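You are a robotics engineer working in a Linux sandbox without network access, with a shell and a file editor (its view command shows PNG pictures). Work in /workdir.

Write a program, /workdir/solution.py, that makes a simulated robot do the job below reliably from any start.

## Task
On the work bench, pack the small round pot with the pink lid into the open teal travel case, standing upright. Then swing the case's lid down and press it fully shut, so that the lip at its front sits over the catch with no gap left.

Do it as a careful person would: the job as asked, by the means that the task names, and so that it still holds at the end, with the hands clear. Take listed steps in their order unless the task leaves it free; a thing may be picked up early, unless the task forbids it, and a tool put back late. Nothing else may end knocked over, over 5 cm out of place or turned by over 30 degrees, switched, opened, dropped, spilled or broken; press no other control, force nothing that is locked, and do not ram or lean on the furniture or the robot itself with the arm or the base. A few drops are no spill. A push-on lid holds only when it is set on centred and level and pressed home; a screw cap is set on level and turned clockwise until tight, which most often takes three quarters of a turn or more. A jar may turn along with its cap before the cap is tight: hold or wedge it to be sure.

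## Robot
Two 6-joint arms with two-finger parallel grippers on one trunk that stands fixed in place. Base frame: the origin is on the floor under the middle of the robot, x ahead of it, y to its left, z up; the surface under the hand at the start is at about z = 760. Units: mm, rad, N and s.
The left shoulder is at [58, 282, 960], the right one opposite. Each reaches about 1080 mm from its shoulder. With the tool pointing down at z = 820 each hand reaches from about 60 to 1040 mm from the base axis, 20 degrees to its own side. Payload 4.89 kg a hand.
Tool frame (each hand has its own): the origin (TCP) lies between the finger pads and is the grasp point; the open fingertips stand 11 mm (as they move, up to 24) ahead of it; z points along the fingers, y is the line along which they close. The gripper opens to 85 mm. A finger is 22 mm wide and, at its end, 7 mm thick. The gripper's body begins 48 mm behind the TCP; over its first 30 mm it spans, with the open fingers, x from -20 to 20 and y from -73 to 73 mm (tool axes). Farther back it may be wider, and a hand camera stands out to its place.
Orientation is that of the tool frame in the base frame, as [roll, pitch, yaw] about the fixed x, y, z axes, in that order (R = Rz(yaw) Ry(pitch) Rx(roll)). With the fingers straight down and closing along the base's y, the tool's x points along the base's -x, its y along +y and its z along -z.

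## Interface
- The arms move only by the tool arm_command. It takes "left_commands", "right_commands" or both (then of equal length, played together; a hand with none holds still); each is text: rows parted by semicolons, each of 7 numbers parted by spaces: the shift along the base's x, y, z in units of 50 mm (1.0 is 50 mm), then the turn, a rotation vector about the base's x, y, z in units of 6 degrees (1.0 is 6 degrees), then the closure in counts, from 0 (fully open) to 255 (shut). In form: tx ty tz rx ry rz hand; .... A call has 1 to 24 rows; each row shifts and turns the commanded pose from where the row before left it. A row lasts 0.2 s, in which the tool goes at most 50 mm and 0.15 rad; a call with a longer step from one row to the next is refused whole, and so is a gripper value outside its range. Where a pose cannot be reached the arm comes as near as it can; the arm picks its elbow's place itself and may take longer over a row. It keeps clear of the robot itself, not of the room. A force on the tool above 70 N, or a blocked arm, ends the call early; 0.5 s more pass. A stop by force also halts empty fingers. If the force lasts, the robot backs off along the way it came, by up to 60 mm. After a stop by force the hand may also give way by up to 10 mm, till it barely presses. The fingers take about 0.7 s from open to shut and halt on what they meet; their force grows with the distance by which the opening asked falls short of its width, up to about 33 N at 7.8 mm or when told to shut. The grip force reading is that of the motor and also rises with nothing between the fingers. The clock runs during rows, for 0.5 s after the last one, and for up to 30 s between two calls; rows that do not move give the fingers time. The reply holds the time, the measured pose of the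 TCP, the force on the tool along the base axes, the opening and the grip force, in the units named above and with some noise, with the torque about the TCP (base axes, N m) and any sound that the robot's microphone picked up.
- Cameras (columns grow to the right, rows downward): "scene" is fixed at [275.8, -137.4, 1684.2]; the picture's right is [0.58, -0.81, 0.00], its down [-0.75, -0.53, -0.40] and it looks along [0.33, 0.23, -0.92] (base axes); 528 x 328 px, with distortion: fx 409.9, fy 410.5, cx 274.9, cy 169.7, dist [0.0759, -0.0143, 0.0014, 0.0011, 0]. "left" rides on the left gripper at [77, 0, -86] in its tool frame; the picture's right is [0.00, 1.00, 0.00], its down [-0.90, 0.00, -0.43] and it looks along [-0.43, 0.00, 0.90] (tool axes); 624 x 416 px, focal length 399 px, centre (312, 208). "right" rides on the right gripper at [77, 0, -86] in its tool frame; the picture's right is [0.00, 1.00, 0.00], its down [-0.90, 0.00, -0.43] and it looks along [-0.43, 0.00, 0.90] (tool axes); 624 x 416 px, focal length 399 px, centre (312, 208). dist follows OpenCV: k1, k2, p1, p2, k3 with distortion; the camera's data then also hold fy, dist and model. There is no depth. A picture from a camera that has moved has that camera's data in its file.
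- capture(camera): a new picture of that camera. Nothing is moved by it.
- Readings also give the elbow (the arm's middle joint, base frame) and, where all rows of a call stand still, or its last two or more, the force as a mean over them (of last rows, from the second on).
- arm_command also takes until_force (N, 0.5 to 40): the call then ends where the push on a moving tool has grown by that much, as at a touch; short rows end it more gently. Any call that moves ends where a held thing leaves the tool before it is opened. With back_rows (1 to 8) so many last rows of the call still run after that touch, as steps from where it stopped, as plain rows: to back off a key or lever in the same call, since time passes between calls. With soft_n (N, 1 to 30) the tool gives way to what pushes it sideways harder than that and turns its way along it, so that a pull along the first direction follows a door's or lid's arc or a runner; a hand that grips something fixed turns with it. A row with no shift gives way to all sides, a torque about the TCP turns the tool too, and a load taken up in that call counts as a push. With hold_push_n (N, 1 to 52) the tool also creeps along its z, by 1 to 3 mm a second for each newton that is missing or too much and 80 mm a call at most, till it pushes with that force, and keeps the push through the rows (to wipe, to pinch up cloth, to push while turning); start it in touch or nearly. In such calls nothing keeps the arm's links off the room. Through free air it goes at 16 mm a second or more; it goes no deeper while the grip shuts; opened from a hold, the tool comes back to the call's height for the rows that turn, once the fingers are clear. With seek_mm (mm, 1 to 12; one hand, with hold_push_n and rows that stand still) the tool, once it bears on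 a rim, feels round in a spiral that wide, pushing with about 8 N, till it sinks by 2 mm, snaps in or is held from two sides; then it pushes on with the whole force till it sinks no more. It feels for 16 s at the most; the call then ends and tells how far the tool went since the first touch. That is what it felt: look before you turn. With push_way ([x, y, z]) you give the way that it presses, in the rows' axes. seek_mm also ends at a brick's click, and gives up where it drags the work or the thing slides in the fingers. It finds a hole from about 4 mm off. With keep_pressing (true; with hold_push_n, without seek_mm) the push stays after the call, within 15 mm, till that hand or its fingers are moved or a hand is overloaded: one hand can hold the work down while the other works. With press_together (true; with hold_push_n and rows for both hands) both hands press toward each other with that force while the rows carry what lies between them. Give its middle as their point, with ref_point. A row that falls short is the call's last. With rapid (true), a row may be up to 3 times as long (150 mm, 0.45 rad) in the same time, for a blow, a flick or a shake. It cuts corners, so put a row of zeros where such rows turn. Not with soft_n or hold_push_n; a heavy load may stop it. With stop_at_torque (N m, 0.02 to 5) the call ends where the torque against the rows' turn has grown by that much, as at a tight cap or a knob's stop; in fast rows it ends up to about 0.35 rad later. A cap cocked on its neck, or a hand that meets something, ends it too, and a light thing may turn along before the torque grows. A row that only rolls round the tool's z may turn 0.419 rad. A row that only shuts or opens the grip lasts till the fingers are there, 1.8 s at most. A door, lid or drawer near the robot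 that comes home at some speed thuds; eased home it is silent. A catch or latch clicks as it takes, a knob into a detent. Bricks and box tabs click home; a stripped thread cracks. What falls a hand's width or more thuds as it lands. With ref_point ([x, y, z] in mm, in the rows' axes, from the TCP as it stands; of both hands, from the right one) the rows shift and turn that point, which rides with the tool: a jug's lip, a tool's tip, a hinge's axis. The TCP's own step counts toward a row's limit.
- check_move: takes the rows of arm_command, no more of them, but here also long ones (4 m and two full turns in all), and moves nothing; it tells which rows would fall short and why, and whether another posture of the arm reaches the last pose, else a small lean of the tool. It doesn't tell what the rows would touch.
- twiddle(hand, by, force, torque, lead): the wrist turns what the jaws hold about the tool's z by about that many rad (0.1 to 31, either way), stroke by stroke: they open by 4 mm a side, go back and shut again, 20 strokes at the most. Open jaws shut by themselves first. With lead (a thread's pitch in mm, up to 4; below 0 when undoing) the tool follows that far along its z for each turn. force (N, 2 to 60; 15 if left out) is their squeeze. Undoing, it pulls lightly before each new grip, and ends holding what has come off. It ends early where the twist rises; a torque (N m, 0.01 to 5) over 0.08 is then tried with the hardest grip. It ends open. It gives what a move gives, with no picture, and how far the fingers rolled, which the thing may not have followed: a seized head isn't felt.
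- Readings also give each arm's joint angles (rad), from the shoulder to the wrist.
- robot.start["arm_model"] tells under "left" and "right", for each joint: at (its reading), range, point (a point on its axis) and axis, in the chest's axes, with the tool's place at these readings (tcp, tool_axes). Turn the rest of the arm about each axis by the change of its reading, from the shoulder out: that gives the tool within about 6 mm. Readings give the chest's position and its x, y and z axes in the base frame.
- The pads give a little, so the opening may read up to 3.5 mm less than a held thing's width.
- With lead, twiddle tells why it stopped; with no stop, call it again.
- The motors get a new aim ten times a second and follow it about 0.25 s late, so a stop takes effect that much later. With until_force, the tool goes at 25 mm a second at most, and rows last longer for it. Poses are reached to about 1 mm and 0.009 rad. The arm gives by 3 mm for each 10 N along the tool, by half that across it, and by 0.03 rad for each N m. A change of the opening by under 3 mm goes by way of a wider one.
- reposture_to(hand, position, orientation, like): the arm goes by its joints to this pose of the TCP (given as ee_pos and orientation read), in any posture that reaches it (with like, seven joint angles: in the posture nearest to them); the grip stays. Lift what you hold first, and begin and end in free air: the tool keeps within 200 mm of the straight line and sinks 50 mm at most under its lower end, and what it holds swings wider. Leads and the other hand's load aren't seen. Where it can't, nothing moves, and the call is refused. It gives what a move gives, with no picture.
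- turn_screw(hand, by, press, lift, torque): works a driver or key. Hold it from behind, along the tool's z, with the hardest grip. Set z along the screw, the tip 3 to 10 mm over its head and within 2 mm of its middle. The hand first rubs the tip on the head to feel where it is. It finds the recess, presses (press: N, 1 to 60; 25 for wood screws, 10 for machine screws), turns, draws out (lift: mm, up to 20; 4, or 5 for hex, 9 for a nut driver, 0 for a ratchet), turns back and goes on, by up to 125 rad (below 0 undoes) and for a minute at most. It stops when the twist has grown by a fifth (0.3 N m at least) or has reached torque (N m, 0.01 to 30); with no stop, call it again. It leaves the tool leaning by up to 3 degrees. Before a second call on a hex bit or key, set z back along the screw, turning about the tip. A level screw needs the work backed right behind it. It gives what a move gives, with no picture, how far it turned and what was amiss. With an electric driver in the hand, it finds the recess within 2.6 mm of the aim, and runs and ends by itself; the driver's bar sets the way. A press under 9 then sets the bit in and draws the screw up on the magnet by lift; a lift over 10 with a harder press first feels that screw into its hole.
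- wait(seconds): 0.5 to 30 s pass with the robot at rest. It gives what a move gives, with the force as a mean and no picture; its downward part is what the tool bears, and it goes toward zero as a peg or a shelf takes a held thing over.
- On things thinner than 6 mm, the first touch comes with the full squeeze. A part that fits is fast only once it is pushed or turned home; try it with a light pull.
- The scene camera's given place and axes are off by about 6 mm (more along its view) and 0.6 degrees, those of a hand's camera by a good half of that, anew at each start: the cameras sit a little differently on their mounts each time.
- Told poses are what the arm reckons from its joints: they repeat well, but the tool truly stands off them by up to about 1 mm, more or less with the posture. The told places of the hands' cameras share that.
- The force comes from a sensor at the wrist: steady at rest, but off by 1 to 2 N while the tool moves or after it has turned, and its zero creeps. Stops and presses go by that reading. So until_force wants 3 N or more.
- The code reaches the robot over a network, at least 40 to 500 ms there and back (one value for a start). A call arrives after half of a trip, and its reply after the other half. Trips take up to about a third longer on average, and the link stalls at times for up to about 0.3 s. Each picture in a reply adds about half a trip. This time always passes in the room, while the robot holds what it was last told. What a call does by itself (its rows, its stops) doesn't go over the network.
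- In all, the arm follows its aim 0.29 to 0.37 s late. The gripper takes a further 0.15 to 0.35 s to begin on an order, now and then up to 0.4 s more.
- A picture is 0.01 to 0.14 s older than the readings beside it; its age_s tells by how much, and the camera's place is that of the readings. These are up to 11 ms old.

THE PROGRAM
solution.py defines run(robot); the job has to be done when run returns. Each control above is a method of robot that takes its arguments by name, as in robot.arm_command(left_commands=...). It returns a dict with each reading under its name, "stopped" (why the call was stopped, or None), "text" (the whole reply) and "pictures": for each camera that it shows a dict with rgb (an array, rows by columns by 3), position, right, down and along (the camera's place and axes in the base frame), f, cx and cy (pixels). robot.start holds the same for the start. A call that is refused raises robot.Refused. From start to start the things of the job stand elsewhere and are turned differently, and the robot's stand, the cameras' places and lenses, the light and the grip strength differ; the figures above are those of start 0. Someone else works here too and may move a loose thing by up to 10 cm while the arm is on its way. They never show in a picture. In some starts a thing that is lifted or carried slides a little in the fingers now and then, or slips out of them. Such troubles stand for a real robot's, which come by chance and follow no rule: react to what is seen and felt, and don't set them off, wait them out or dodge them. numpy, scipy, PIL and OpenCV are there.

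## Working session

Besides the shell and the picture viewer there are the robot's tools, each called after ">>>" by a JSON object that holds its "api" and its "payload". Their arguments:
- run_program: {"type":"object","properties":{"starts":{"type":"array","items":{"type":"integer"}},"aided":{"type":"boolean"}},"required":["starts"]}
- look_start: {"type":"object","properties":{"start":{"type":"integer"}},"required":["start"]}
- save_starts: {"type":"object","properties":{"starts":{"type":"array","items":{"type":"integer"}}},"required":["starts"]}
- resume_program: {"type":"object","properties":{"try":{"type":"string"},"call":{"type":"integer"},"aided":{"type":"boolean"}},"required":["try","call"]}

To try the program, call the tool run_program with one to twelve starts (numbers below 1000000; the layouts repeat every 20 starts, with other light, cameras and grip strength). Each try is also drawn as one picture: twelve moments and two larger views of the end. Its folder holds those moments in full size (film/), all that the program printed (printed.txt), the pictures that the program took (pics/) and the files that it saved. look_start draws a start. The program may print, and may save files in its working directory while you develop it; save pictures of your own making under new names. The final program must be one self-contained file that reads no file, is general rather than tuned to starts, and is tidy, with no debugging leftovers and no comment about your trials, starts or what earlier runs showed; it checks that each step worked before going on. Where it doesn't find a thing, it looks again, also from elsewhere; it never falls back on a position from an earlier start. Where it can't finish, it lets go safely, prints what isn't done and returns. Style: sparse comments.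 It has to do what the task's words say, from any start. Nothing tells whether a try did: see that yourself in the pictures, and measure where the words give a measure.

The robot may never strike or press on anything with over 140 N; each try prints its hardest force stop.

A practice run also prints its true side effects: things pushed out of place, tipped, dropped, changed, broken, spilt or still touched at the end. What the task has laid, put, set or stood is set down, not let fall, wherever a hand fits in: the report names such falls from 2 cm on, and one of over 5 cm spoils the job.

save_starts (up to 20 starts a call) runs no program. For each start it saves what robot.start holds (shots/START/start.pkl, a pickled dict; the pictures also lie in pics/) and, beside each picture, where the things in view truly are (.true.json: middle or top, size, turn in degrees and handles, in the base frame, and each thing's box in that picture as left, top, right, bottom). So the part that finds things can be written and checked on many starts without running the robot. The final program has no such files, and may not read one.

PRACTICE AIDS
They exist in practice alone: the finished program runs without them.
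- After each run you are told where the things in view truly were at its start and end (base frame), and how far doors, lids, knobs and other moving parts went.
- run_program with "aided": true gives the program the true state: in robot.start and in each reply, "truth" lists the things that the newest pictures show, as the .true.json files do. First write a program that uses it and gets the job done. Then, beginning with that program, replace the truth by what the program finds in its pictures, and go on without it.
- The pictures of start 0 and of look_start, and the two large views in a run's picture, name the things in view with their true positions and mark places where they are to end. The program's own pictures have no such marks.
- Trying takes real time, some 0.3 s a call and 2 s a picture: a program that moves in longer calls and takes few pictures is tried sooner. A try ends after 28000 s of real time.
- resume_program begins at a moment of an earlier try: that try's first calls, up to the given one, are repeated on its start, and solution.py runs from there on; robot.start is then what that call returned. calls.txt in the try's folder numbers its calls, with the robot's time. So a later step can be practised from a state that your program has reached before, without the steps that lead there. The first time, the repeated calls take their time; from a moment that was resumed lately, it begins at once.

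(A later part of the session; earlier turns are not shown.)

```bash
cd /workdir && sed -n 1,420p solution.py
```

```text
"""Pack the pink-lidded pot into the teal travel case and shut the case."""
from itertools import chain, product

import cv2
import numpy as np
from scipy import ndimage
from scipy.optimize import least_squares, minimize
from scipy.spatial import ConvexHull
from scipy.spatial.transform import Rotation

BENCH = 760.0
UP = np.array([0.0, 0.0, 1.0])
DOWN = np.diag([-1.0, 1.0, -1.0])

# Case frame: origin on the bench under its middle, x along the hinge, y to the catch.
CASE_X, CASE_Y, CASE_H, CASE_FLOOR = 85.5, 63.0, 48.0, 4.0
HINGE = np.array([0.0, -65.0, 49.0])
LID_LENGTH, LID_INNER, LID_OUTER, LID_OPEN = 128.0, -0.7, 2.8, np.radians(108)
POT_R, POT_H, POT_LID_H = 22.0, 36.0, 10.0

GRIP_H = 28.0
CARRY, TRAVEL = BENCH + GRIP_H + CASE_H + 20, BENCH + 320
GRASP_WIDTH, RELEASE_WIDTH, LID_GAP = 66.0, 58.0, 34.0
TIP_OVER = np.radians(62)
OPEN_WIDTH = 85.3
CAMERA_AT = np.array([77.0, 0.0, -86.0])
CAMERA_AXES = np.array([[0, 1, 0], [-0.9027, 0, -0.4303], [-0.4303, 0, 0.9027]])


class Unfinished(Exception):
    pass


def turn(axis, angle):
    return Rotation.from_rotvec(np.asarray(axis, float) * angle).as_matrix()


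def ramp(value, low, high):
    return np.clip((value - low) / (high - low), 0, 1)


def heading(angle):
    return np.array([np.cos(angle), np.sin(angle), 0.0])


def level(point, height):
    return np.array([point[0], point[1], height], float)


def square(size):
    return np.ones((size, size), np.uint8)


def cylinder(start, end, radius):
    axis = (end - start) / np.linalg.norm(end - start)
    across = np.cross(axis, [1, 0, 0] if abs(axis[0]) < 0.7 else [0, 1, 0])
    across /= np.linalg.norm(across)
    angles = np.linspace(0, 2 * np.pi, 24, endpoint=False)[:, None]
    ring = radius * (np.cos(angles) * across + np.sin(angles) * np.cross(axis, across))
    return np.vstack([start + ring, end + ring])


def box(xs, ys, zs):
    return np.array([[x, y, z] for x in xs for y in ys for z in zs], float)


def fingertip(width):
    """How far the fingertips stand ahead of the TCP at this opening."""
    return np.sqrt(57.5 ** 2 - (width / 2 - 5.7) ** 2) - 33.0


def finger_parts(width):
    """The fingers as convex parts in the tool frame."""
    tip, half = fingertip(width), width / 2
    parts = []
    for side in (-1, 1):
        parts.append(box((-11, 11), (side * half, side * (half + 8)), (tip, tip - 38)))
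        parts.append(np.vstack([box((-8, 8), (side * (half + 12),), (tip - 9,)),
                                box((-14, 14), (side * half, side * (half + 31)), (tip - 42, tip - 58))]))
        parts.append(np.vstack([box((-19, 19), (side * half, side * (half + 31)), (tip - 46,)),
                                box((-19, 19), (0, side * 67), (-75,))]))
    return parts


def hand_parts(width):
    """Fingers, body, wrist, camera and the box opposite to it."""
    return finger_parts(width) + [cylinder(-75 * UP, -190 * UP, 40), cylinder(-190 * UP, -300 * UP, 55),
                                  box((35, 104), (-25, 25), (-72, -135)), box((-60, -35), (-20, 20), (-100, -155))]


def hand_axes(yaw, lean=0.0, pitch=0.0):
    """Fingers down and closing along y; pitch raises the camera's side, lean moves the wrist to +y."""
    return turn(UP, yaw) @ turn([1, 0, 0], -lean) @ DOWN @ turn([0, 1, 0], pitch)


# ---------------------------------------------------------------- seeing

def colours(picture):
    """The smoothed picture, and the logarithms of its red and blue over its green."""
    rgb = cv2.GaussianBlur(np.asarray(picture["rgb"], np.float32), (0, 0), 0.8) + 4
    return rgb, np.log(rgb[..., 0] / rgb[..., 1]), np.log(rgb[..., 2] / rgb[..., 1])


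def colour_cast(picture):
    """The camera's excess of red and blue, judged by the bench's wood."""
    rgb, red, blue = colours(picture)
    wood = (red - blue > 0.5) & (rgb[..., 1] > 40)
    if wood.mean() < 0.03:
        return np.zeros(2)
    return np.clip([np.median(red[wood]) - 0.29, np.median(blue[wood]) + 0.60], -0.18, 0.18)


class View:
    """A picture with its camera and its colour maps. The fingers, at that width, are marked as hiding it."""

    def __init__(self, picture, cast, shift=(0, 0, 0), width=None):
        self.axes = np.array([picture["right"], picture["down"], picture["along"]], float)
        self.eye = np.asarray(picture["position"], float) + np.asarray(shift) @ self.axes
        self.focal = np.array([picture["f"], picture.get("fy", picture["f"])], float)
        self.centre = np.array([picture["cx"], picture["cy"]], float) - 0.5
        self.dist = np.asarray(picture.get("dist", np.zeros(5)), float)
        rgb, red, blue = colours(picture)
        red, blue = red - cast[0], blue - cast[1]
        lit = ramp(rgb.max(axis=2), 11, 18)
        self.wood = ramp(red, 0.02, 0.12) * ramp(-blue, 0.25, 0.38)
        self.teal = lit * ramp(-red, 0.02, 0.16) * ramp(-blue, -0.15, -0.08) * ramp(blue, -0.27, -0.17)
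        self.cloth = lit * ramp(-red, 0.05, 0.15) * ramp(blue, 0.08, 0.15)
        self.pink = lit * ramp(red, 0.04, 0.12) * ramp(red + blue, -0.06, 0.06)
        self.pinkness = red + blue / 2
        self.warm = lit * ramp(red, -0.03, 0.13) * (1 - self.wood)
        self.glare = ramp(rgb[..., 0], 225, 245) * ramp(blue, -0.25, -0.15)
        self.hidden = np.zeros(red.shape, np.uint8)
        if width is not None:
            tool = self.axes.T @ CAMERA_AXES
            tcp = np.asarray(picture["position"], float) - tool @ CAMERA_AT
            self.hidden = cv2.dilate(self.draw([tcp + p @ tool.T for p in finger_parts(width)]), square(9))

    def project(self, points):
        local = (np.asarray(points, float) - self.eye) @ self.axes.T
        flat = local[..., :2] / np.maximum(local[..., 2:], 1.0)
        x, y = np.moveaxis(np.clip(flat, -20, 20), -1, 0)
        k1, k2, p1, p2, k3 = self.dist
        r = np.minimum(x * x + y * y, 1.5)
        gain = 1 + r * (k1 + r * (k2 + r * k3))
        return self.centre + self.focal * np.stack([x * gain + 2 * p1 * x * y + p2 * (r + 2 * x * x),
                                                    y * gain + 2 * p2 * x * y + p1 * (r + 2 * y * y)], -1)

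    def on_plane(self, pixel, height):
        flat = (np.asarray(pixel, float) - self.centre) / self.focal
        ray = np.append(cv2.undistortPoints(flat.reshape(1, 1, 2), np.eye(3), self.dist).ravel(), 1) @ self.axes
        return self.eye + ray * (height - self.eye[2]) / min(ray[2], -1e-3)

    def mm_per_pixel(self, point):
        return abs((point - self.eye) @ self.axes[2]) / self.focal[0]

    def draw(self, parts):
        mask = np.zeros(self.wood.shape, np.uint8)
        for part in parts:
            hull = cv2.convexHull(np.round(self.project(part) * 8).astype(np.int32))
            cv2.fillConvexPoly(mask, hull, 1, shift=3)
        return mask


def sample(image, pixels, outside=0.0):
    return ndimage.map_coordinates(image, [pixels[..., 1], pixels[..., 0]], output=np.float32,
                                   order=1, cval=outside)


def camera_shift(picture):
    """Where a hand camera truly sits, in its own axes, from the outline of the open fingers."""
    half = OPEN_WIDTH / 2
    edges = [((10.3, half + 1.5, 11.2), (10.3, half + 6.5, 11.2), (0, -1), 6),
             ((7, half, 11.2), (-7, half, 11.2), (-1, 0), 10),
             ((-11, half, 5), (-11, half, -12), (-1, 0), 10),
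             ((11, half + 7.5, 9), (11, half + 7.5, 3), (1, 0), 4)]
    focal, centre = picture["f"], np.array([picture["cx"], picture["cy"]]) - 0.5
    points, normals = [], []
    for side in (-1, 1):
        for a, b, outward, count in edges:
            line = (np.linspace(a, b, count) * [1, side, 1] - CAMERA_AT) @ CAMERA_AXES.T
            along = line[-1, :2] / line[-1, 2] - line[0, :2] / line[0, 2]
            normal = np.array([along[1], -along[0]]) / np.linalg.norm(along)
            points.append(line)
            normals += [normal * np.sign(normal @ (np.array(outward) * [side, 1]))] * count
    points, normals = np.vstack(points), np.array(normals)
    red = np.sqrt(np.asarray(picture["rgb"], np.float32)[..., 0] + 4)
    green = np.sqrt(np.asarray(picture["rgb"], np.float32)[..., 1] + 4)
    light = cv2.GaussianBlur(np.maximum(red, green), (0, 0), 1.0)

    def contrast(shifts, reach):
        local = points - np.asarray(shifts)[..., None, :]
        pixels = centre + focal * local[..., :2] / local[..., 2:]
        step = sample(light, pixels + reach * normals) - sample(light, pixels - reach * normals)
        return np.tanh(step / 3).mean(axis=-1)

    span = np.arange(-13, 13.1, 0.65)
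    shifts = box(span, span, np.arange(-15, 15.1, 2.5))
    best = shifts[np.argmax(contrast(shifts, 2.5))]
    best = minimize(lambda s: -contrast(s, 1.5), best, method="Nelder-Mead",
                    options={"initial_simplex": best + np.vstack([np.zeros(3), np.eye(3)]), "xatol": 0.02}).x
    return best + [0, 0.85, 0] if contrast(best, 1.5) > 0.35 else np.zeros(3)


def outline(view, parts, spacing, lowest):
    """Points on the outline of the parts: weights over their corners, and outward normals."""
    corners = np.vstack(parts)
    starts = np.cumsum([0] + [len(part) for part in parts])
    weights, normals = [], []
    for part, start in zip(parts, starts):
        flat = np.clip(view.project(part), -1500, 1500).astype(np.float32)
        hull = cv2.convexHull(flat, returnPoints=False).ravel()
        left = spacing / 2
        for a, b in zip(hull, np.roll(hull, -1)):
            along = flat[b] - flat[a]
            length = np.linalg.norm(along)
            while left < length:
                row = np.zeros(len(corners))
                row[[start + a, start + b]] = 1 - left / length, left / length
                weights.append(row)
                normals.append(np.array([along[1], -along[0]]) / length)
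                left += spacing
            left -= length
    weights, normals = np.reshape(weights, (-1, len(corners))), np.reshape(normals, (-1, 2))
    points = weights @ corners
    pixels, drawn = view.project(points), view.draw(parts)
    keep = points[:, 2] >= lowest
    for out in (2.5, 2.5 + 5 / view.mm_per_pixel(corners.mean(axis=0))):
        keep &= sample(drawn, pixels + out * normals) < 0.5
    return weights[keep], normals[keep]


def fit_outline(view, colour, shape, guess, units, reach, hidden, lowest=-np.inf):
    """Fit shape(pose) to the edge of a colour map, allowing for the swelling that blur gives.
    Gives the pose, the share of the outline in view, and the share of that which lies on an edge."""
    start = state = np.append(guess, 0.0)
    stiffness = np.append(0.05 * np.asarray(units), 1.0)
    body = shape(guess)[0]
    scale = view.mm_per_pixel(body.mean(axis=0))
    spacing = max(1.5, np.linalg.norm(np.ptp(body, axis=0)) / scale / 50)
    fine = max(1.5, 1.2 / scale)
    for radius in np.geomspace(max(reach / scale, 3 * fine), 2.5 * fine, 5):
        parts = shape(state[:-1])
        weights, normals = outline(view, parts, spacing, lowest)
        pixels = view.project(weights @ np.vstack(parts))
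        steps = np.linspace(-radius, radius, 41)
        line = pixels[:, None] + steps[:, None] * normals[:, None]
        drop = sample(colour, line - fine * normals[:, None]) - sample(colour, line + fine * normals[:, None])
        drop[sample(hidden, line + fine * normals[:, None], 1) + sample(hidden, line, 1) > 0.1] = 0
        found = drop.max(axis=1) > 0.45
        if found.sum() < 12:
            return state[:-1], 0.0, 0.0
        peak = np.argmax(drop * (1 - 0.4 * np.abs(steps) / radius), axis=1)
        near = np.maximum(drop - 0.2, 0) * (np.abs(steps - steps[peak, None]) <= 2 * fine + radius / 20)
        edge = pixels + normals * (near @ steps / np.maximum(near.sum(axis=1), 1e-6))[:, None]

        def misfit(s):
            placed = view.project(weights @ np.vstack(shape(s[:-1])))
            return ((placed - edge) * normals).sum(axis=1) + fine * 1.3 * np.tanh(s[-1] / 2)

        state = least_squares(lambda s: np.append(misfit(s)[found], stiffness * (s - start)), state,
                              loss="cauchy", f_scale=radius / 4, x_scale="jac", max_nfev=12).x
    visible = sample(hidden, pixels + 2.5 * fine * normals, 1) + sample(hidden, pixels, 1) < 0.1
    on_edge = found & (np.abs(misfit(state)) < fine)
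    return state[:-1], float(visible.mean()), float(on_edge[visible].sum() / max(visible.sum(), 1))


def slide(view, layers, point, reach):
    """Slide masks over their evidence maps. Gives the best sum and where it puts the point."""
    x, y, w, h = cv2.boundingRect(np.maximum.reduce([mask for mask, _ in layers]))
    if min(w, h) < 4:
        return 0.0, point
    stride = 1 + max(w, h) // 120
    margin = int(min(150, reach / view.mm_per_pixel(point)) / stride)

    def crop(image, border):
        to_image = np.array([[stride, 0, x - border * stride], [0, stride, y - border * stride]], float)
        size = (w // stride + 2 * border, h // stride + 2 * border)
        return cv2.warpAffine(image.astype(np.float32), to_image, size,
                              flags=cv2.INTER_NEAREST | cv2.WARP_INVERSE_MAP)

    match = sum(cv2.matchTemplate(crop(evidence, margin), crop(mask, 0), cv2.TM_CCORR)
                for mask, evidence in layers)
    _, score, _, place = cv2.minMaxLoc(match)
    return score * stride ** 2, view.on_plane(view.project(point) + stride * (np.array(place) - margin), point[2])


def patches(view, mask, height, most):
    """The largest patches of a mask: where each lies at that height, and its area in square mm."""
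    _, _, stats, centres = cv2.connectedComponentsWithStats(mask.astype(np.uint8))
    for label in 1 + np.argsort(-stats[1:, cv2.CC_STAT_AREA])[:most]:
        spot = view.on_plane(centres[label], height)
        yield spot, stats[label, cv2.CC_STAT_AREA] * view.mm_per_pixel(spot) ** 2


class Case:
    def __init__(self, x, y, yaw, lid):
        self.yaw, self.lid = yaw, lid
        self.middle = np.array([x, y, BENCH])
        self.axes = np.array([[np.cos(yaw), -np.sin(yaw), 0], [np.sin(yaw), np.cos(yaw), 0], [0, 0, 1]])

    def at(self, points):
        return self.middle + np.asarray(points, float) @ self.axes.T

    def on_lid(self, points):
        cos, sin = np.cos(self.lid), np.sin(self.lid)
        return self.at(HINGE + np.asarray(points, float) @ [[1, 0, 0], [0, cos, sin], [0, -sin, cos]])

    def covers(self, point):
        return bool(np.all(np.abs((point - self.middle) @ self.axes)[:2] < [CASE_X, CASE_Y]))

    def floor_at(self, point):
        return BENCH + CASE_FLOOR * self.covers(point)

    def distance(self, other):
        return np.linalg.norm(self.parts()[0] - other.parts()[0], axis=1).max()

    def parts(self):
        """Body, lid and tab."""
        arc = np.linspace(0, np.pi / 2, 4)
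        corner = np.c_[CASE_X - 13 * (1 - np.cos(arc)), CASE_Y - 13 * (1 - np.sin(arc))]
        body = [[sx * x, sy * y, z] for x, y in corner for sx in (-1, 1) for sy in (-1, 1) for z in (1, CASE_H)]
        lid = box((-CASE_X, CASE_X), (2.5, LID_LENGTH), (LID_INNER, LID_OUTER))
        tab = box((-20, 20), (LID_LENGTH, LID_LENGTH + 11), (0, LID_OUTER))
        return [self.at(body), self.on_lid(lid), self.on_lid(tab)]

    def opening(self):
        return self.at(box((-CASE_X, CASE_X), (-CASE_Y, CASE_Y), (CASE_H,)))

    def shell(self):
        """Points on the walls and the lid."""
        xs, ys = np.linspace(-CASE_X, CASE_X, 22), np.linspace(-CASE_Y, CASE_Y, 16)
        zs = np.linspace(8, CASE_H, 6)
        walls = np.vstack([box(xs, ys[[0, -1]], zs), box(xs[[0, -1]], ys, zs)])
        return np.vstack([self.at(walls), self.on_lid(box(xs, np.linspace(0, LID_LENGTH + 11, 18), [0]))])


def find_case(view, lids=(LID_OPEN,)):
    """The case that best explains a teal patch, or None."""
    clear = 1.0 - view.hidden
    evidence = (view.teal - view.wood - view.cloth) * clear
    other = cv2.erode((view.teal + view.wood + view.cloth < 0.3).astype(np.uint8), square(5))
    hidden = view.hidden | cv2.dilate(other, square(7))
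    teal = cv2.morphologyEx((view.teal * clear > 0.5).astype(np.uint8), cv2.MORPH_CLOSE, square(7))
    best, best_score = None, 0.0
    for spot, area in patches(view, teal, BENCH + CASE_H, 3):
        if area < 6000:
            continue
        guesses = []
        for lid, yaw in product(lids, np.radians(np.arange(-84, 85, 12))):
            rim = spot
            for _ in range(2):
                score, rim = slide(view, [(view.draw(Case(*rim[:2], yaw, lid).parts()), evidence)], rim, 70)
            guesses.append((score, *rim[:2], yaw, lid))
        for _, *guess in sorted(guesses, reverse=True)[:2]:
            pose, seen, fitting = fit_outline(view, view.teal, lambda p: Case(*p).parts(), guess,
                                              [1, 1, 100, 100], 18, hidden, BENCH + CASE_H - 8)
            inside = (view.draw(Case(*pose).parts()) > 0) & (hidden == 0)
            if seen > 0.5 and fitting > 0.55 and view.teal[inside].mean() > 0.6 and seen * fitting > best_score:
                best, best_score = Case(*pose), seen * fitting
    return best


class Pot:
    """The pot's middle, and its axis from the foot to the lid."""

    def __init__(self, middle, axis):
        self.middle, self.axis = middle, axis
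        self.upright, self.lying = axis[2] > 0.9, abs(axis[2]) < 0.1
        self.fit, self.likely = 0.0, False

    def distance(self, other):
        return np.linalg.norm(self.middle - other.middle)

    def parts(self):
        """Lid and body."""
        top, foot = self.middle + self.axis * POT_H / 2, self.middle - self.axis * POT_H / 2
        neck = top - self.axis * POT_LID_H
        return [cylinder(neck, top, POT_R), cylinder(foot, neck, POT_R - 0.5)]

    def masks(self, view):
        """Where the lid shows plainly, where through the clear body, and where the body alone shows."""
        lid, body = (view.draw([part]) for part in self.parts())
        behind = lid & body if (view.eye - self.middle) @ self.axis < 0 else np.zeros_like(lid)
        return lid - behind, behind, body & (1 - lid)


POT_AXES = [UP, -UP] + [heading(angle) for angle in np.radians(np.arange(0, 360, 15))]


def find_pots(view, case, axes=POT_AXES):
    """Pots along one of the axes, best fit first. An overexposed lid counts too, though not as likely."""
    clear = 1.0 - view.hidden
    pink = np.maximum.reduce([view.pink, view.glare, view.warm * view.draw([case.opening()])])
    ground = np.maximum(view.wood, view.teal)
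    evidence = [(share * (2 * pink - share) + 0.6 * (1 - 2 * ground)) * clear for share in (0.95, 0.5, 0)]
    solid = cv2.morphologyEx((pink * clear > 0.5).astype(np.uint8), cv2.MORPH_OPEN, square(3))
    found = []
    for spot, area in patches(view, solid, BENCH + POT_R, 10):
        if not 200 < area < 4000:
            continue
        guesses = []
        for axis in axes:
            pot = Pot(level(spot, case.floor_at(spot) + (POT_H / 2 if axis[2] else POT_R)), axis)
            for _ in range(2):
                score, middle = slide(view, list(zip(pot.masks(view), evidence)), pot.middle, 25)
                pot = Pot(middle, axis)
            guesses.append((score, pot))
        score, pot = max(guesses, key=lambda guess: guess[0])
        plain, behind, body = pot.masks(view)
        lid = (plain | behind) > 0
        pot.fit = score / max(lid.sum() + body.sum(), 1)
        if pot.fit > 0.4 and lid.any():
            pot.likely = np.percentile(view.pinkness[lid], 90) > 0.085 or case.covers(pot.middle)
            if pot.likely or view.glare[lid].mean() > 0.3:
                found.append(pot)
    return sorted(found, key=lambda pot: -pot.fit)


def lid_is_up(view, middle):
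    """Whether, seen from aslant, a standing pot's upper end is the pink one."""
```

```bash
cd /workdir && sed -n 420,830p solution.py
```

```text
    """Whether, seen from aslant, a standing pot's upper end is the pink one."""
    top, foot = (view.draw([cylinder(middle + side * UP * POT_H / 2, middle + side * UP * (POT_H / 2 - 1), POT_R - 1)])
                 for side in (1, -1))
    pinkness = np.where(view.glare > 0.5, 0.2, view.pinkness)
    return np.median(pinkness[top > foot]) >= max(np.median(pinkness[foot > top]), 0.07)


def find_clutter(views, pot=None):
    """Points where something taller than the case may stand: no view shows them, or those below, to be empty."""
    heights = BENCH + np.arange(55, 260, 15)
    points = box(np.arange(230, 800, 10), np.arange(-300, 560, 10), heights).reshape(-1, len(heights), 3)
    unseen = np.ones(points.shape[:2], bool)
    for view in views:
        known = (view.wood + view.teal + view.cloth > 0.5).astype(np.uint8)
        if pot is not None:
            known |= cv2.dilate(view.draw(pot.parts()), square(9))
        known = cv2.morphologyEx(known, cv2.MORPH_CLOSE, square(5)) & (1 - view.hidden)
        unseen &= sample(cv2.erode(known, square(5)), view.project(points)) < 0.5
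    return points[np.logical_and.accumulate(unseen, axis=1)]


# ---------------------------------------------------------------- moving

def crowding(points, poses, width, margin=7):
    """How many of the points come within the margin of the hand in these poses."""
    hulls = [ConvexHull(part).equations for part in hand_parts(width)]
    touched = set()
    for position, axes in poses:
        local = (points - position) @ axes
        near = np.flatnonzero(np.hypot(local[:, 0], local[:, 1]) < 110 + margin)
        for hull in hulls:
            touched.update(near[(local[near] @ hull[:, :3].T + hull[:, 3]).max(axis=1) < margin])
    return len(touched)


def rows_between(start, end, step, closure):
    shift = end[0] - start[0]
    spin = Rotation.from_matrix(end[1] @ start[1].T).as_rotvec()
    count = int(max(1, np.ceil(np.linalg.norm(shift) / step), np.ceil(np.linalg.norm(spin) / 0.12)))
    numbers = np.append(shift / 50, np.degrees(spin) / 6) / count
    return [" ".join(f"{n:.5f}" for n in numbers) + f" {closure}"] * count


class Arm:
    def __init__(self, robot, side):
        self.robot, self.side, self.closure = robot, side, 0
        picture = robot.start["pictures"][side]
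        self.cast, self.camera_shift = colour_cast(picture), camera_shift(picture)
        self.read(robot.start)

    def read(self, reply):
        self.position = np.array(reply[f"{self.side}_ee_pos"], float)
        self.axes = Rotation.from_euler("xyz", reply[f"{self.side}_orientation"]).as_matrix()
        self.yaw, self.pitch = np.arctan2(-self.axes[0, 1], self.axes[1, 1]), np.arcsin(self.axes[2, 0])
        self.width = float(reply[f"{self.side}_grip_width"])

    def send(self, rows, **options):
        """Play the rows; False if they were stopped."""
        for first in range(0, len(rows), 24):
            reply = self.robot.arm_command(**{f"{self.side}_commands": ";".join(rows[first:first + 24])}, **options)
            self.read(reply)
            if reply["stopped"]:
                return False
        return True

    def follow(self, poses, step=40, **options):
        """Go through (position, axes) poses; False if stopped or short of the last."""
        poses = [(self.position, self.axes), *poses]
        rows = [row for start, end in zip(poses, poses[1:]) for row in rows_between(start, end, step, self.closure)]
        position, axes = poses[-1]
        return (self.send(rows, **options) and np.linalg.norm(self.position - position) < 8
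                and np.abs(self.axes - axes).max() < 0.1)

    def move(self, position, axes=None, step=40, **options):
        return self.follow([(position, self.axes if axes is None else axes)], step, **options)

    def travel(self, position, axes):
        """Up, across above everything on the bench, and down."""
        rise = [(level(self.position, TRAVEL), self.axes)] if self.position[2] < TRAVEL - 5 else []
        over = level(position, max(TRAVEL, position[2]))
        wide_turn = np.trace(axes @ self.axes.T) < 0
        unwind = [(level((self.position + over) / 2, over[2]), DOWN)] if wide_turn else []
        return self.follow(rise + unwind + [(over, axes), (position, axes)])

    def park(self):
        return self.travel(np.array([420, 380 if self.side == "left" else -400, TRAVEL + 50]), DOWN)

    def backed_up(self, height):
        """Where the TCP comes to when drawn back along the fingers to that height, 30 degrees off plumb at most."""
        way = -self.axes[:, 2] if abs(self.pitch) < 0.52 else UP
        return self.position + way * (height - self.position[2]) / way[2]

    def feel_down(self, lowest, force, step=2):
        """Sink till something is met. Gives the height reached."""
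        self.move(level(self.position, lowest), step=step, until_force=force)
        return self.position[2]

    def set_opening(self, width):
        closure = int(round(255 * (1 - width / OPEN_WIDTH)))
        if closure != self.closure:
            self.closure = closure
            self.send([f"0 0 0 0 0 0 {closure}"])

    def holds_pot(self):
        if self.closure < 255:
            return False
        self.read(self.robot.wait(seconds=0.5))
        return POT_H - 6 < self.width < 2 * POT_R + 14

    def look(self):
        picture = self.robot.capture(camera=self.side)["pictures"][self.side]
        return View(picture, self.cast, self.camera_shift, self.width)

    def look_at(self, target, axes, distance):
        self.travel(target - axes @ (CAMERA_AT + distance * CAMERA_AXES[2]), axes)
        return self.look()


# ---------------------------------------------------------------- the job

class Job:
    """The left hand packs the pot while the right one watches the case; then the right one shuts it."""

    def __init__(self, robot):
        self.robot = robot
        self.left, self.right = Arm(robot, "left"), Arm(robot, "right")
        self.case = self.case_view = self.clutter = self.pot = None

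    def scene(self):
        picture = self.robot.capture(camera="scene")["pictures"]["scene"]
        return View(picture, colour_cast(picture))

    def search(self, arm):
        """Views of the bench: the scene camera's, then the hand's from place after place."""
        yield self.scene()
        side = 1 if arm is self.left else -1
        for x, y in ((520, 100), (380, 100), (520, -100), (380, -100), (720, 0), (520, 320)):
            yield arm.look_at(np.array([x, side * y, BENCH]), DOWN, 520)
        arm.park()
        yield self.scene()

    def obstacles(self):
        return np.vstack([self.clutter, self.case.shell()])

    def locate_case(self, look, lids=(LID_OPEN,)):
        """Find the case in the right hand's view that look() takes of it, searching where that fails."""
        views = self.search(self.right)
        while True:
            if self.case is not None:
                self.case_view = look()
                self.case = find_case(self.case_view, lids)
                if self.case is not None:
                    return
            view = next(views, None)
            if view is None:
                raise Unfinished("the case can't be found")
            self.case = find_case(view, lids)

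    def look_from_behind(self):
        axes = turn([1, 0, 0], np.radians(15)) @ hand_axes(np.pi / 2)
        return self.right.look_at(self.case.at(UP * CASE_H), axes, 560)

    def look_from_above(self):
        return self.right.look_at(self.case.at([0, -20, CASE_H]), hand_axes(self.case.yaw), 400)

    def case_stayed(self, tolerance):
        """Look again from where the right hand is, and note the case's place if it has changed."""
        case = find_case(self.right.look(), [self.case.lid])
        if case is None:
            case, tolerance = find_case(self.scene(), [self.case.lid]), 25
        if case is not None and case.distance(self.case) > tolerance:
            self.case = case
            return False
        return case is not None

    def pot_near(self, view, pot, reach, axes):
        """The best match for the pot. An overexposed one counts only if it stands where and as the pot stood."""
        pots = [other for other in find_pots(view, self.case, axes) if pot.distance(other) < reach
                and (other.likely or (pot.distance(other) < 40 and other.axis @ pot.axis > 0.8))]
        return min(pots, key=lambda other: pot.distance(other) - 100 * other.fit, default=None)

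    def pot_still_there(self, pot):
        return self.pot_near(self.left.look(), pot, 12, [axis for axis in POT_AXES if axis @ pot.axis > 0.8])

    def confirm_pot(self, pot):
        """Look from aslant and from above; the two views tell which way up it is, and what stands around."""
        aslant = self.left.look_at(pot.middle, DOWN, 480)
        pot = self.pot_near(aslant, pot, 130, POT_AXES) or pot
        above = self.left.look_at(pot.middle, hand_axes(0, pitch=0.3), 480)
        pot = self.pot_near(above, pot, 130, POT_AXES)
        if pot is None or (pot.fit < 0.5 and not self.case.covers(pot.middle)):
            return None
        if not pot.lying:
            pot = Pot(pot.middle, UP if lid_is_up(aslant, pot.middle) else -UP)
        self.clutter = find_clutter([self.case_view, aslant, above], pot)
        return pot if self.case.covers(pot.middle) or self.pot_near(aslant, pot, 10, [pot.axis]) else None

    def locate_pot(self):
        """Look where the pot last was, then all over."""
        seen = (pot for view in self.search(self.left) for pot in find_pots(view, self.case) if pot.likely)
        for candidate in chain([self.pot] if self.pot else [], seen):
            self.pot = self.confirm_pot(candidate)
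            if self.pot is not None:
                return self.pot
        raise Unfinished("the pot can't be found")

    def grip_pose(self, spot, axes, back=0.0):
        return level(spot, self.case.floor_at(spot) + GRIP_H) - back * axes[:, 2], axes

    def choose_grasp(self, pot):
        """The hand's axes with the most room, slanted only where needed, and how crowded it is there."""
        obstacles, options = self.obstacles(), []
        for pitch, yaw in product((0.0, 0.45, -0.45), np.radians(np.arange(-165, 136, 15))):
            axes = hand_axes(yaw, pitch=pitch)
            way_in = [self.grip_pose(pot.middle, axes, back) for back in range(0, 300, 30)]
            tips = [pot.middle + side * (GRASP_WIDTH / 2 + 8) * axes[:, 1] for side in (-1, 1)]
            wall_between = any(self.case.covers(tip) != self.case.covers(pot.middle) for tip in tips)
            touched = crowding(obstacles, way_in, GRASP_WIDTH) + 100 * wall_between
            near = crowding(self.clutter, way_in, GRASP_WIDTH, margin=22)
            askew = np.arccos(np.clip(-pot.axis @ heading(yaw), -1, 1)) if pot.lying else abs(yaw)
            options.append((touched + 0.1 * near + 2 * askew + 15 * abs(pitch), axes, touched))
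        return min(options, key=lambda option: option[0])[1:]

    def pick(self, pot, axes):
        """Close in on the pot, looking on the way, and lift it. True if it is held."""
        hand = self.left
        hand.set_opening(GRASP_WIDTH)
        if not hand.travel(*self.grip_pose(pot.middle, axes, 290)):
            return False
        for back in (160, 70):
            pot = hand.move(*self.grip_pose(pot.middle, axes, back), until_force=5) and self.pot_still_there(pot)
            if not pot:
                return False
        if not hand.move(*self.grip_pose(pot.middle, axes), until_force=5):
            return False
        if pot.upright and not self.pot_still_there(pot):
            return False
        hand.set_opening(0)
        return hand.holds_pot() and hand.move(hand.backed_up(CARRY), step=15) and hand.holds_pot()

    def draw_from_corner(self, pot):
        """Press lightly on a pot that fell into a corner of the case, and slide or roll it toward the middle."""
        hand, way = self.left, level(self.case.middle - pot.middle, 0)
        way /= np.linalg.norm(way)
        touch = 2 * pot.middle[2] - self.case.floor_at(pot.middle) + fingertip(0)
        hand.set_opening(0)
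        if (hand.travel(level(pot.middle - 7 * way, TRAVEL), hand_axes(self.case.yaw - np.pi / 2))
                and hand.feel_down(touch + 12, 4, step=20) < touch + 14 and hand.feel_down(touch - 6, 3) > touch - 4):
            hand.move(hand.position + 32 * way, step=3, hold_push_n=3)
        hand.move(level(hand.position, TRAVEL))

    def plan_carry(self, goals, tip=0.0):
        """The roomiest way to over one of the (point, yaw) goals; the first, low and direct, if it is free."""
        hand, obstacles, options = self.left, self.obstacles(), []
        for rank, (goal, yaw) in enumerate(goals):
            axes = hand_axes(yaw, pitch=hand.pitch + tip)
            descent = [(level(goal, z), axes) for z in np.linspace(CARRY, self.case.floor_at(goal) + GRIP_H, 4)]
            for height, late, penalty in ((CARRY, 1, 0), (CARRY, 4, 1), (TRAVEL, 1, 20)):
                route = [(level(hand.position + share * (goal - hand.position), height),
                          hand_axes(hand.yaw + share ** late * (yaw - hand.yaw), pitch=hand.pitch))
                         for share in np.linspace(0, 1, 9)]
                route += [(level(goal, CARRY), route[-1][1]), descent[0]]
                options.append((crowding(obstacles, route + descent, RELEASE_WIDTH) + penalty + 2 * rank, route))
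        return min(options, key=lambda option: option[0])[1]

    def set_down(self):
        """Lower the held pot till it rests and let go. False if it met something higher up, or is gone."""
        hand = self.left
        rest = self.case.floor_at(hand.position) + GRIP_H
        heights = [hand.feel_down(rest + 16, 4, step=5)]
        while len(heights) < 3 or (heights[-2] - heights[-1] > 1 and len(heights) < 6):
            if heights[-1] > rest + 34 or not hand.holds_pot():
                hand.move(level(hand.position, CARRY), step=15)
                return False
            heights.append(hand.feel_down(rest - 6, 4))
        hand.set_opening(RELEASE_WIDTH)
        self.pot = Pot(level(hand.position, rest - GRIP_H + POT_H / 2), UP)
        return True

    def put_in_case(self):
        hand = self.left
        for _ in range(5):
            self.case_stayed(4)
            yaws = self.case.yaw + np.radians([-90, -65, -115, -35, 0])
            route = self.plan_carry([(self.case.middle, yaw) for yaw in yaws])
            there = all(hand.follow(leg, step=25) and self.case_stayed(10) for leg in (route[:5], route[5:]))
            if there and self.set_down():
                return True
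            if not hand.holds_pot():
                break
        return False

    def put_on_bench(self, tip=0.0):
        """Set the held pot on a free spot; tipped, it comes to rest a quarter turn on."""
        spots = [level((x, self.case.middle[1] + ahead), BENCH) for ahead in (190, 250, 310) for x in (410, 360, 460)]
        route = self.plan_carry([(spot, np.pi / 2) for spot in spots], tip)
        return self.left.follow(route, step=25) and self.set_down()

    def free_left_hand(self):
        hand = self.left
        if hand.holds_pot() and not self.put_on_bench() and hand.holds_pot():
            hand.feel_down(BENCH + GRIP_H - 6, 4, step=4)
        if hand.closure == 255:
            hand.set_opening(RELEASE_WIDTH)
        if hand.position[2] < TRAVEL - 5:
            hand.move(hand.backed_up(TRAVEL))
        hand.set_opening(OPEN_WIDTH)
        hand.park()

    def pack_pot(self, settled=False):
        """Go on till the pot is seen standing in the case. One that fell in is set down afresh."""
        missed = False
        for _ in range(12):
            self.locate_case(self.look_from_behind)
            pot = self.locate_pot()
            if not self.case_stayed(10):
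                continue
            axes, touched = self.choose_grasp(pot)
            inside = self.case.covers(pot.middle)
            if inside and pot.upright and (settled or touched):
                self.left.park()
                return
            if touched > 40 and not inside:
                raise Unfinished("there is no room for the hand around it")
            cornered = inside and touched > (0 if missed else 40)
            missed = not cornered and not self.pick(pot, axes)
            settled = inside and pot.upright
            if cornered:
                self.draw_from_corner(pot)
            elif not missed and abs(self.left.pitch) < 0.1:
                if pot.upright:
                    settled = self.put_in_case()
                elif not pot.lying or pot.axis @ axes[:, 0] > 0.8:
                    self.put_on_bench(TIP_OVER)
            self.free_left_hand()
        raise Unfinished("it won't stand in the case")

    def astride(self, offset, angle, back=0.0):
        """The pose with the lid's edge between the fingers and against the front one."""
        lean = np.clip(np.pi / 2 - angle, -0.26, 0.26)
        slant = abs(np.pi / 2 - angle - lean)
        depth = min(24.0, (LID_GAP - 6 - 3.5 / np.cos(slant)) / max(np.tan(slant), 0.01))
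        axes = hand_axes(self.case.yaw, lean)
        edge = self.case.at(HINGE + [offset, LID_LENGTH * np.cos(angle), LID_LENGTH * np.sin(angle)])
        return edge - axes @ [0, LID_GAP / 2, fingertip(LID_GAP) - depth + back], axes

    def swing_lid(self):
        """Take the lid's edge loosely between the fingers, beside the lip, and ease it down."""
        hand = self.right
        angles = np.linspace(self.case.lid - (LID_GAP / 2 - 2) / LID_LENGTH, np.radians(10), 24)
        arcs = {offset: [self.astride(offset, angle) for angle in angles] for offset in (-45, 45, -68, 68)}
        offset = min(arcs, key=lambda offset: max(2, crowding(self.clutter, arcs[offset][::3], LID_GAP)))
        hand.set_opening(LID_GAP)
        if (hand.move(*self.astride(offset, angles[0], back=60)) and self.case_stayed(6)
                and hand.move(*arcs[offset][0], until_force=4) and hand.follow(arcs[offset][1:])):
            hand.move(hand.position + hand.axes @ [0, 8, -6], step=3)
        hand.move(level(hand.position, TRAVEL))
        hand.set_opening(OPEN_WIDTH)

    def press_lid(self):
        """Press over the catch. True if the lid then lies as low there as it does by the hinge."""
        hand, axes = self.right, hand_axes(self.case.yaw)
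        shut = BENCH + HINGE[2] + LID_OUTER + fingertip(0)
        front, back = self.case.at([0, 50, 0]), self.case.at([0, -45, 0])
        hand.set_opening(0)
        heights = []
        for spot, force in ((front, 15), (front, 3), (back, 3)):
            if not (hand.move(level(spot, shut + 35), axes) and hand.move(level(spot, shut + 14), axes)):
                break
            heights.append(hand.feel_down(shut - 4 - force / 2, force, step=1.5))
            hand.move(level(spot, shut + 35), axes)
        hand.move(level(hand.position, TRAVEL))
        hand.set_opening(OPEN_WIDTH)
        return len(heights) == 3 and abs(heights[1] - heights[2]) < 0.9 and abs(heights[1] - shut) < 3.5

    def shut_case(self):
        packed_in, latched = self.case, False
        for _ in range(9):
            before = self.case
            self.locate_case(self.look_from_above, np.radians([0, 55, 80, 108]))
            if self.case.lid < np.radians(25):
                if latched and self.case.distance(before) < 8:
                    return
                latched = self.press_lid()
            elif self.case.lid > np.radians(100) and self.case.distance(packed_in) > 15:
                self.pack_pot(settled=True)
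                packed_in = self.case
            else:
                latched = False
                self.swing_lid()
        raise Unfinished("it won't latch")


def run(robot):
    job = Job(robot)
    steps = [("packing the pot", job.pack_pot), ("shutting the case", job.shut_case)]
    try:
        job.left.park()
        while steps:
            steps[0][1]()
            steps.pop(0)
    except (Unfinished, robot.Refused) as trouble:
        print(f"Not done: {' and '.join(name for name, _ in steps)} ({trouble})")
        job.free_left_hand()
    job.right.park()
```

```bash
cd /workdir && cat runs/025_start210/calls.txt | cut -c1-150 | sed -n 40,80p; for s in 210 211 212 213 214 215 216 217 218 219; do ls runs/025_start$s/pics/*_left.png | tail -2 | tr '\n' ' '; ls runs/025_start$s/pics/*_right.png | tail -1; done
```

```text
40 64.7 s capture
41 66.7 s arm_command
42 66.8 s capture
43 67.3 s capture
44 71.1 s arm_command
45 74.8 s arm_command
46 74.9 s capture
47 77.2 s arm_command
48 78.8 s arm_command
49 78.8 s capture
50 82.2 s arm_command
51 87.5 s arm_command
52 89.0 s arm_command
53 91.0 s arm_command
54 92.9 s arm_command
55 94.4 s arm_command
56 94.4 s capture
57 96.7 s arm_command
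58 99.0 s arm_command
59 100.0 s arm_command
60 103.7 s arm_command
61 104.6 s arm_command
62 105.5 s arm_command
63 106.4 s arm_command
64 109.2 s arm_command
65 110.1 s arm_command
66 111.5 s arm_command
67 112.4 s arm_command
68 115.4 s arm_command
69 116.3 s arm_command
70 118.2 s arm_command
71 120.1 s arm_command
72 121.6 s arm_command
73 121.7 s capture
74 125.3 s arm_command
runs/025_start210/pics/048_left.png runs/025_start210/pics/051_left.png runs/025_start210/pics/090_right.png
runs/025_start211/pics/050_left.png runs/025_start211/pics/052_left.png runs/025_start211/pics/092_right.png
runs/025_start212/pics/051_left.png runs/025_start212/pics/053_left.png runs/025_start212/pics/093_right.png
runs/025_start213/pics/050_left.png runs/025_start213/pics/053_left.png runs/025_start213/pics/093_right.png
runs/025_start214/pics/048_left.png runs/025_start214/pics/051_left.png runs/025_start214/pics/091_right.png
runs/025_start215/pics/050_left.png runs/025_start215/pics/053_left.png runs/025_start215/pics/093_right.png
runs/025_start216/pics/048_left.png runs/025_start216/pics/051_left.png runs/025_start216/pics/091_right.png
runs/025_start217/pics/048_left.png runs/025_start217/pics/051_left.png runs/025_start217/pics/091_right.png
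runs/025_start218/pics/048_left.png runs/025_start218/pics/051_left.png runs/025_start218/pics/091_right.png
runs/025_start219/pics/048_left.png runs/025_start219/pics/051_left.png runs/025_start219/pics/091_right.png
```

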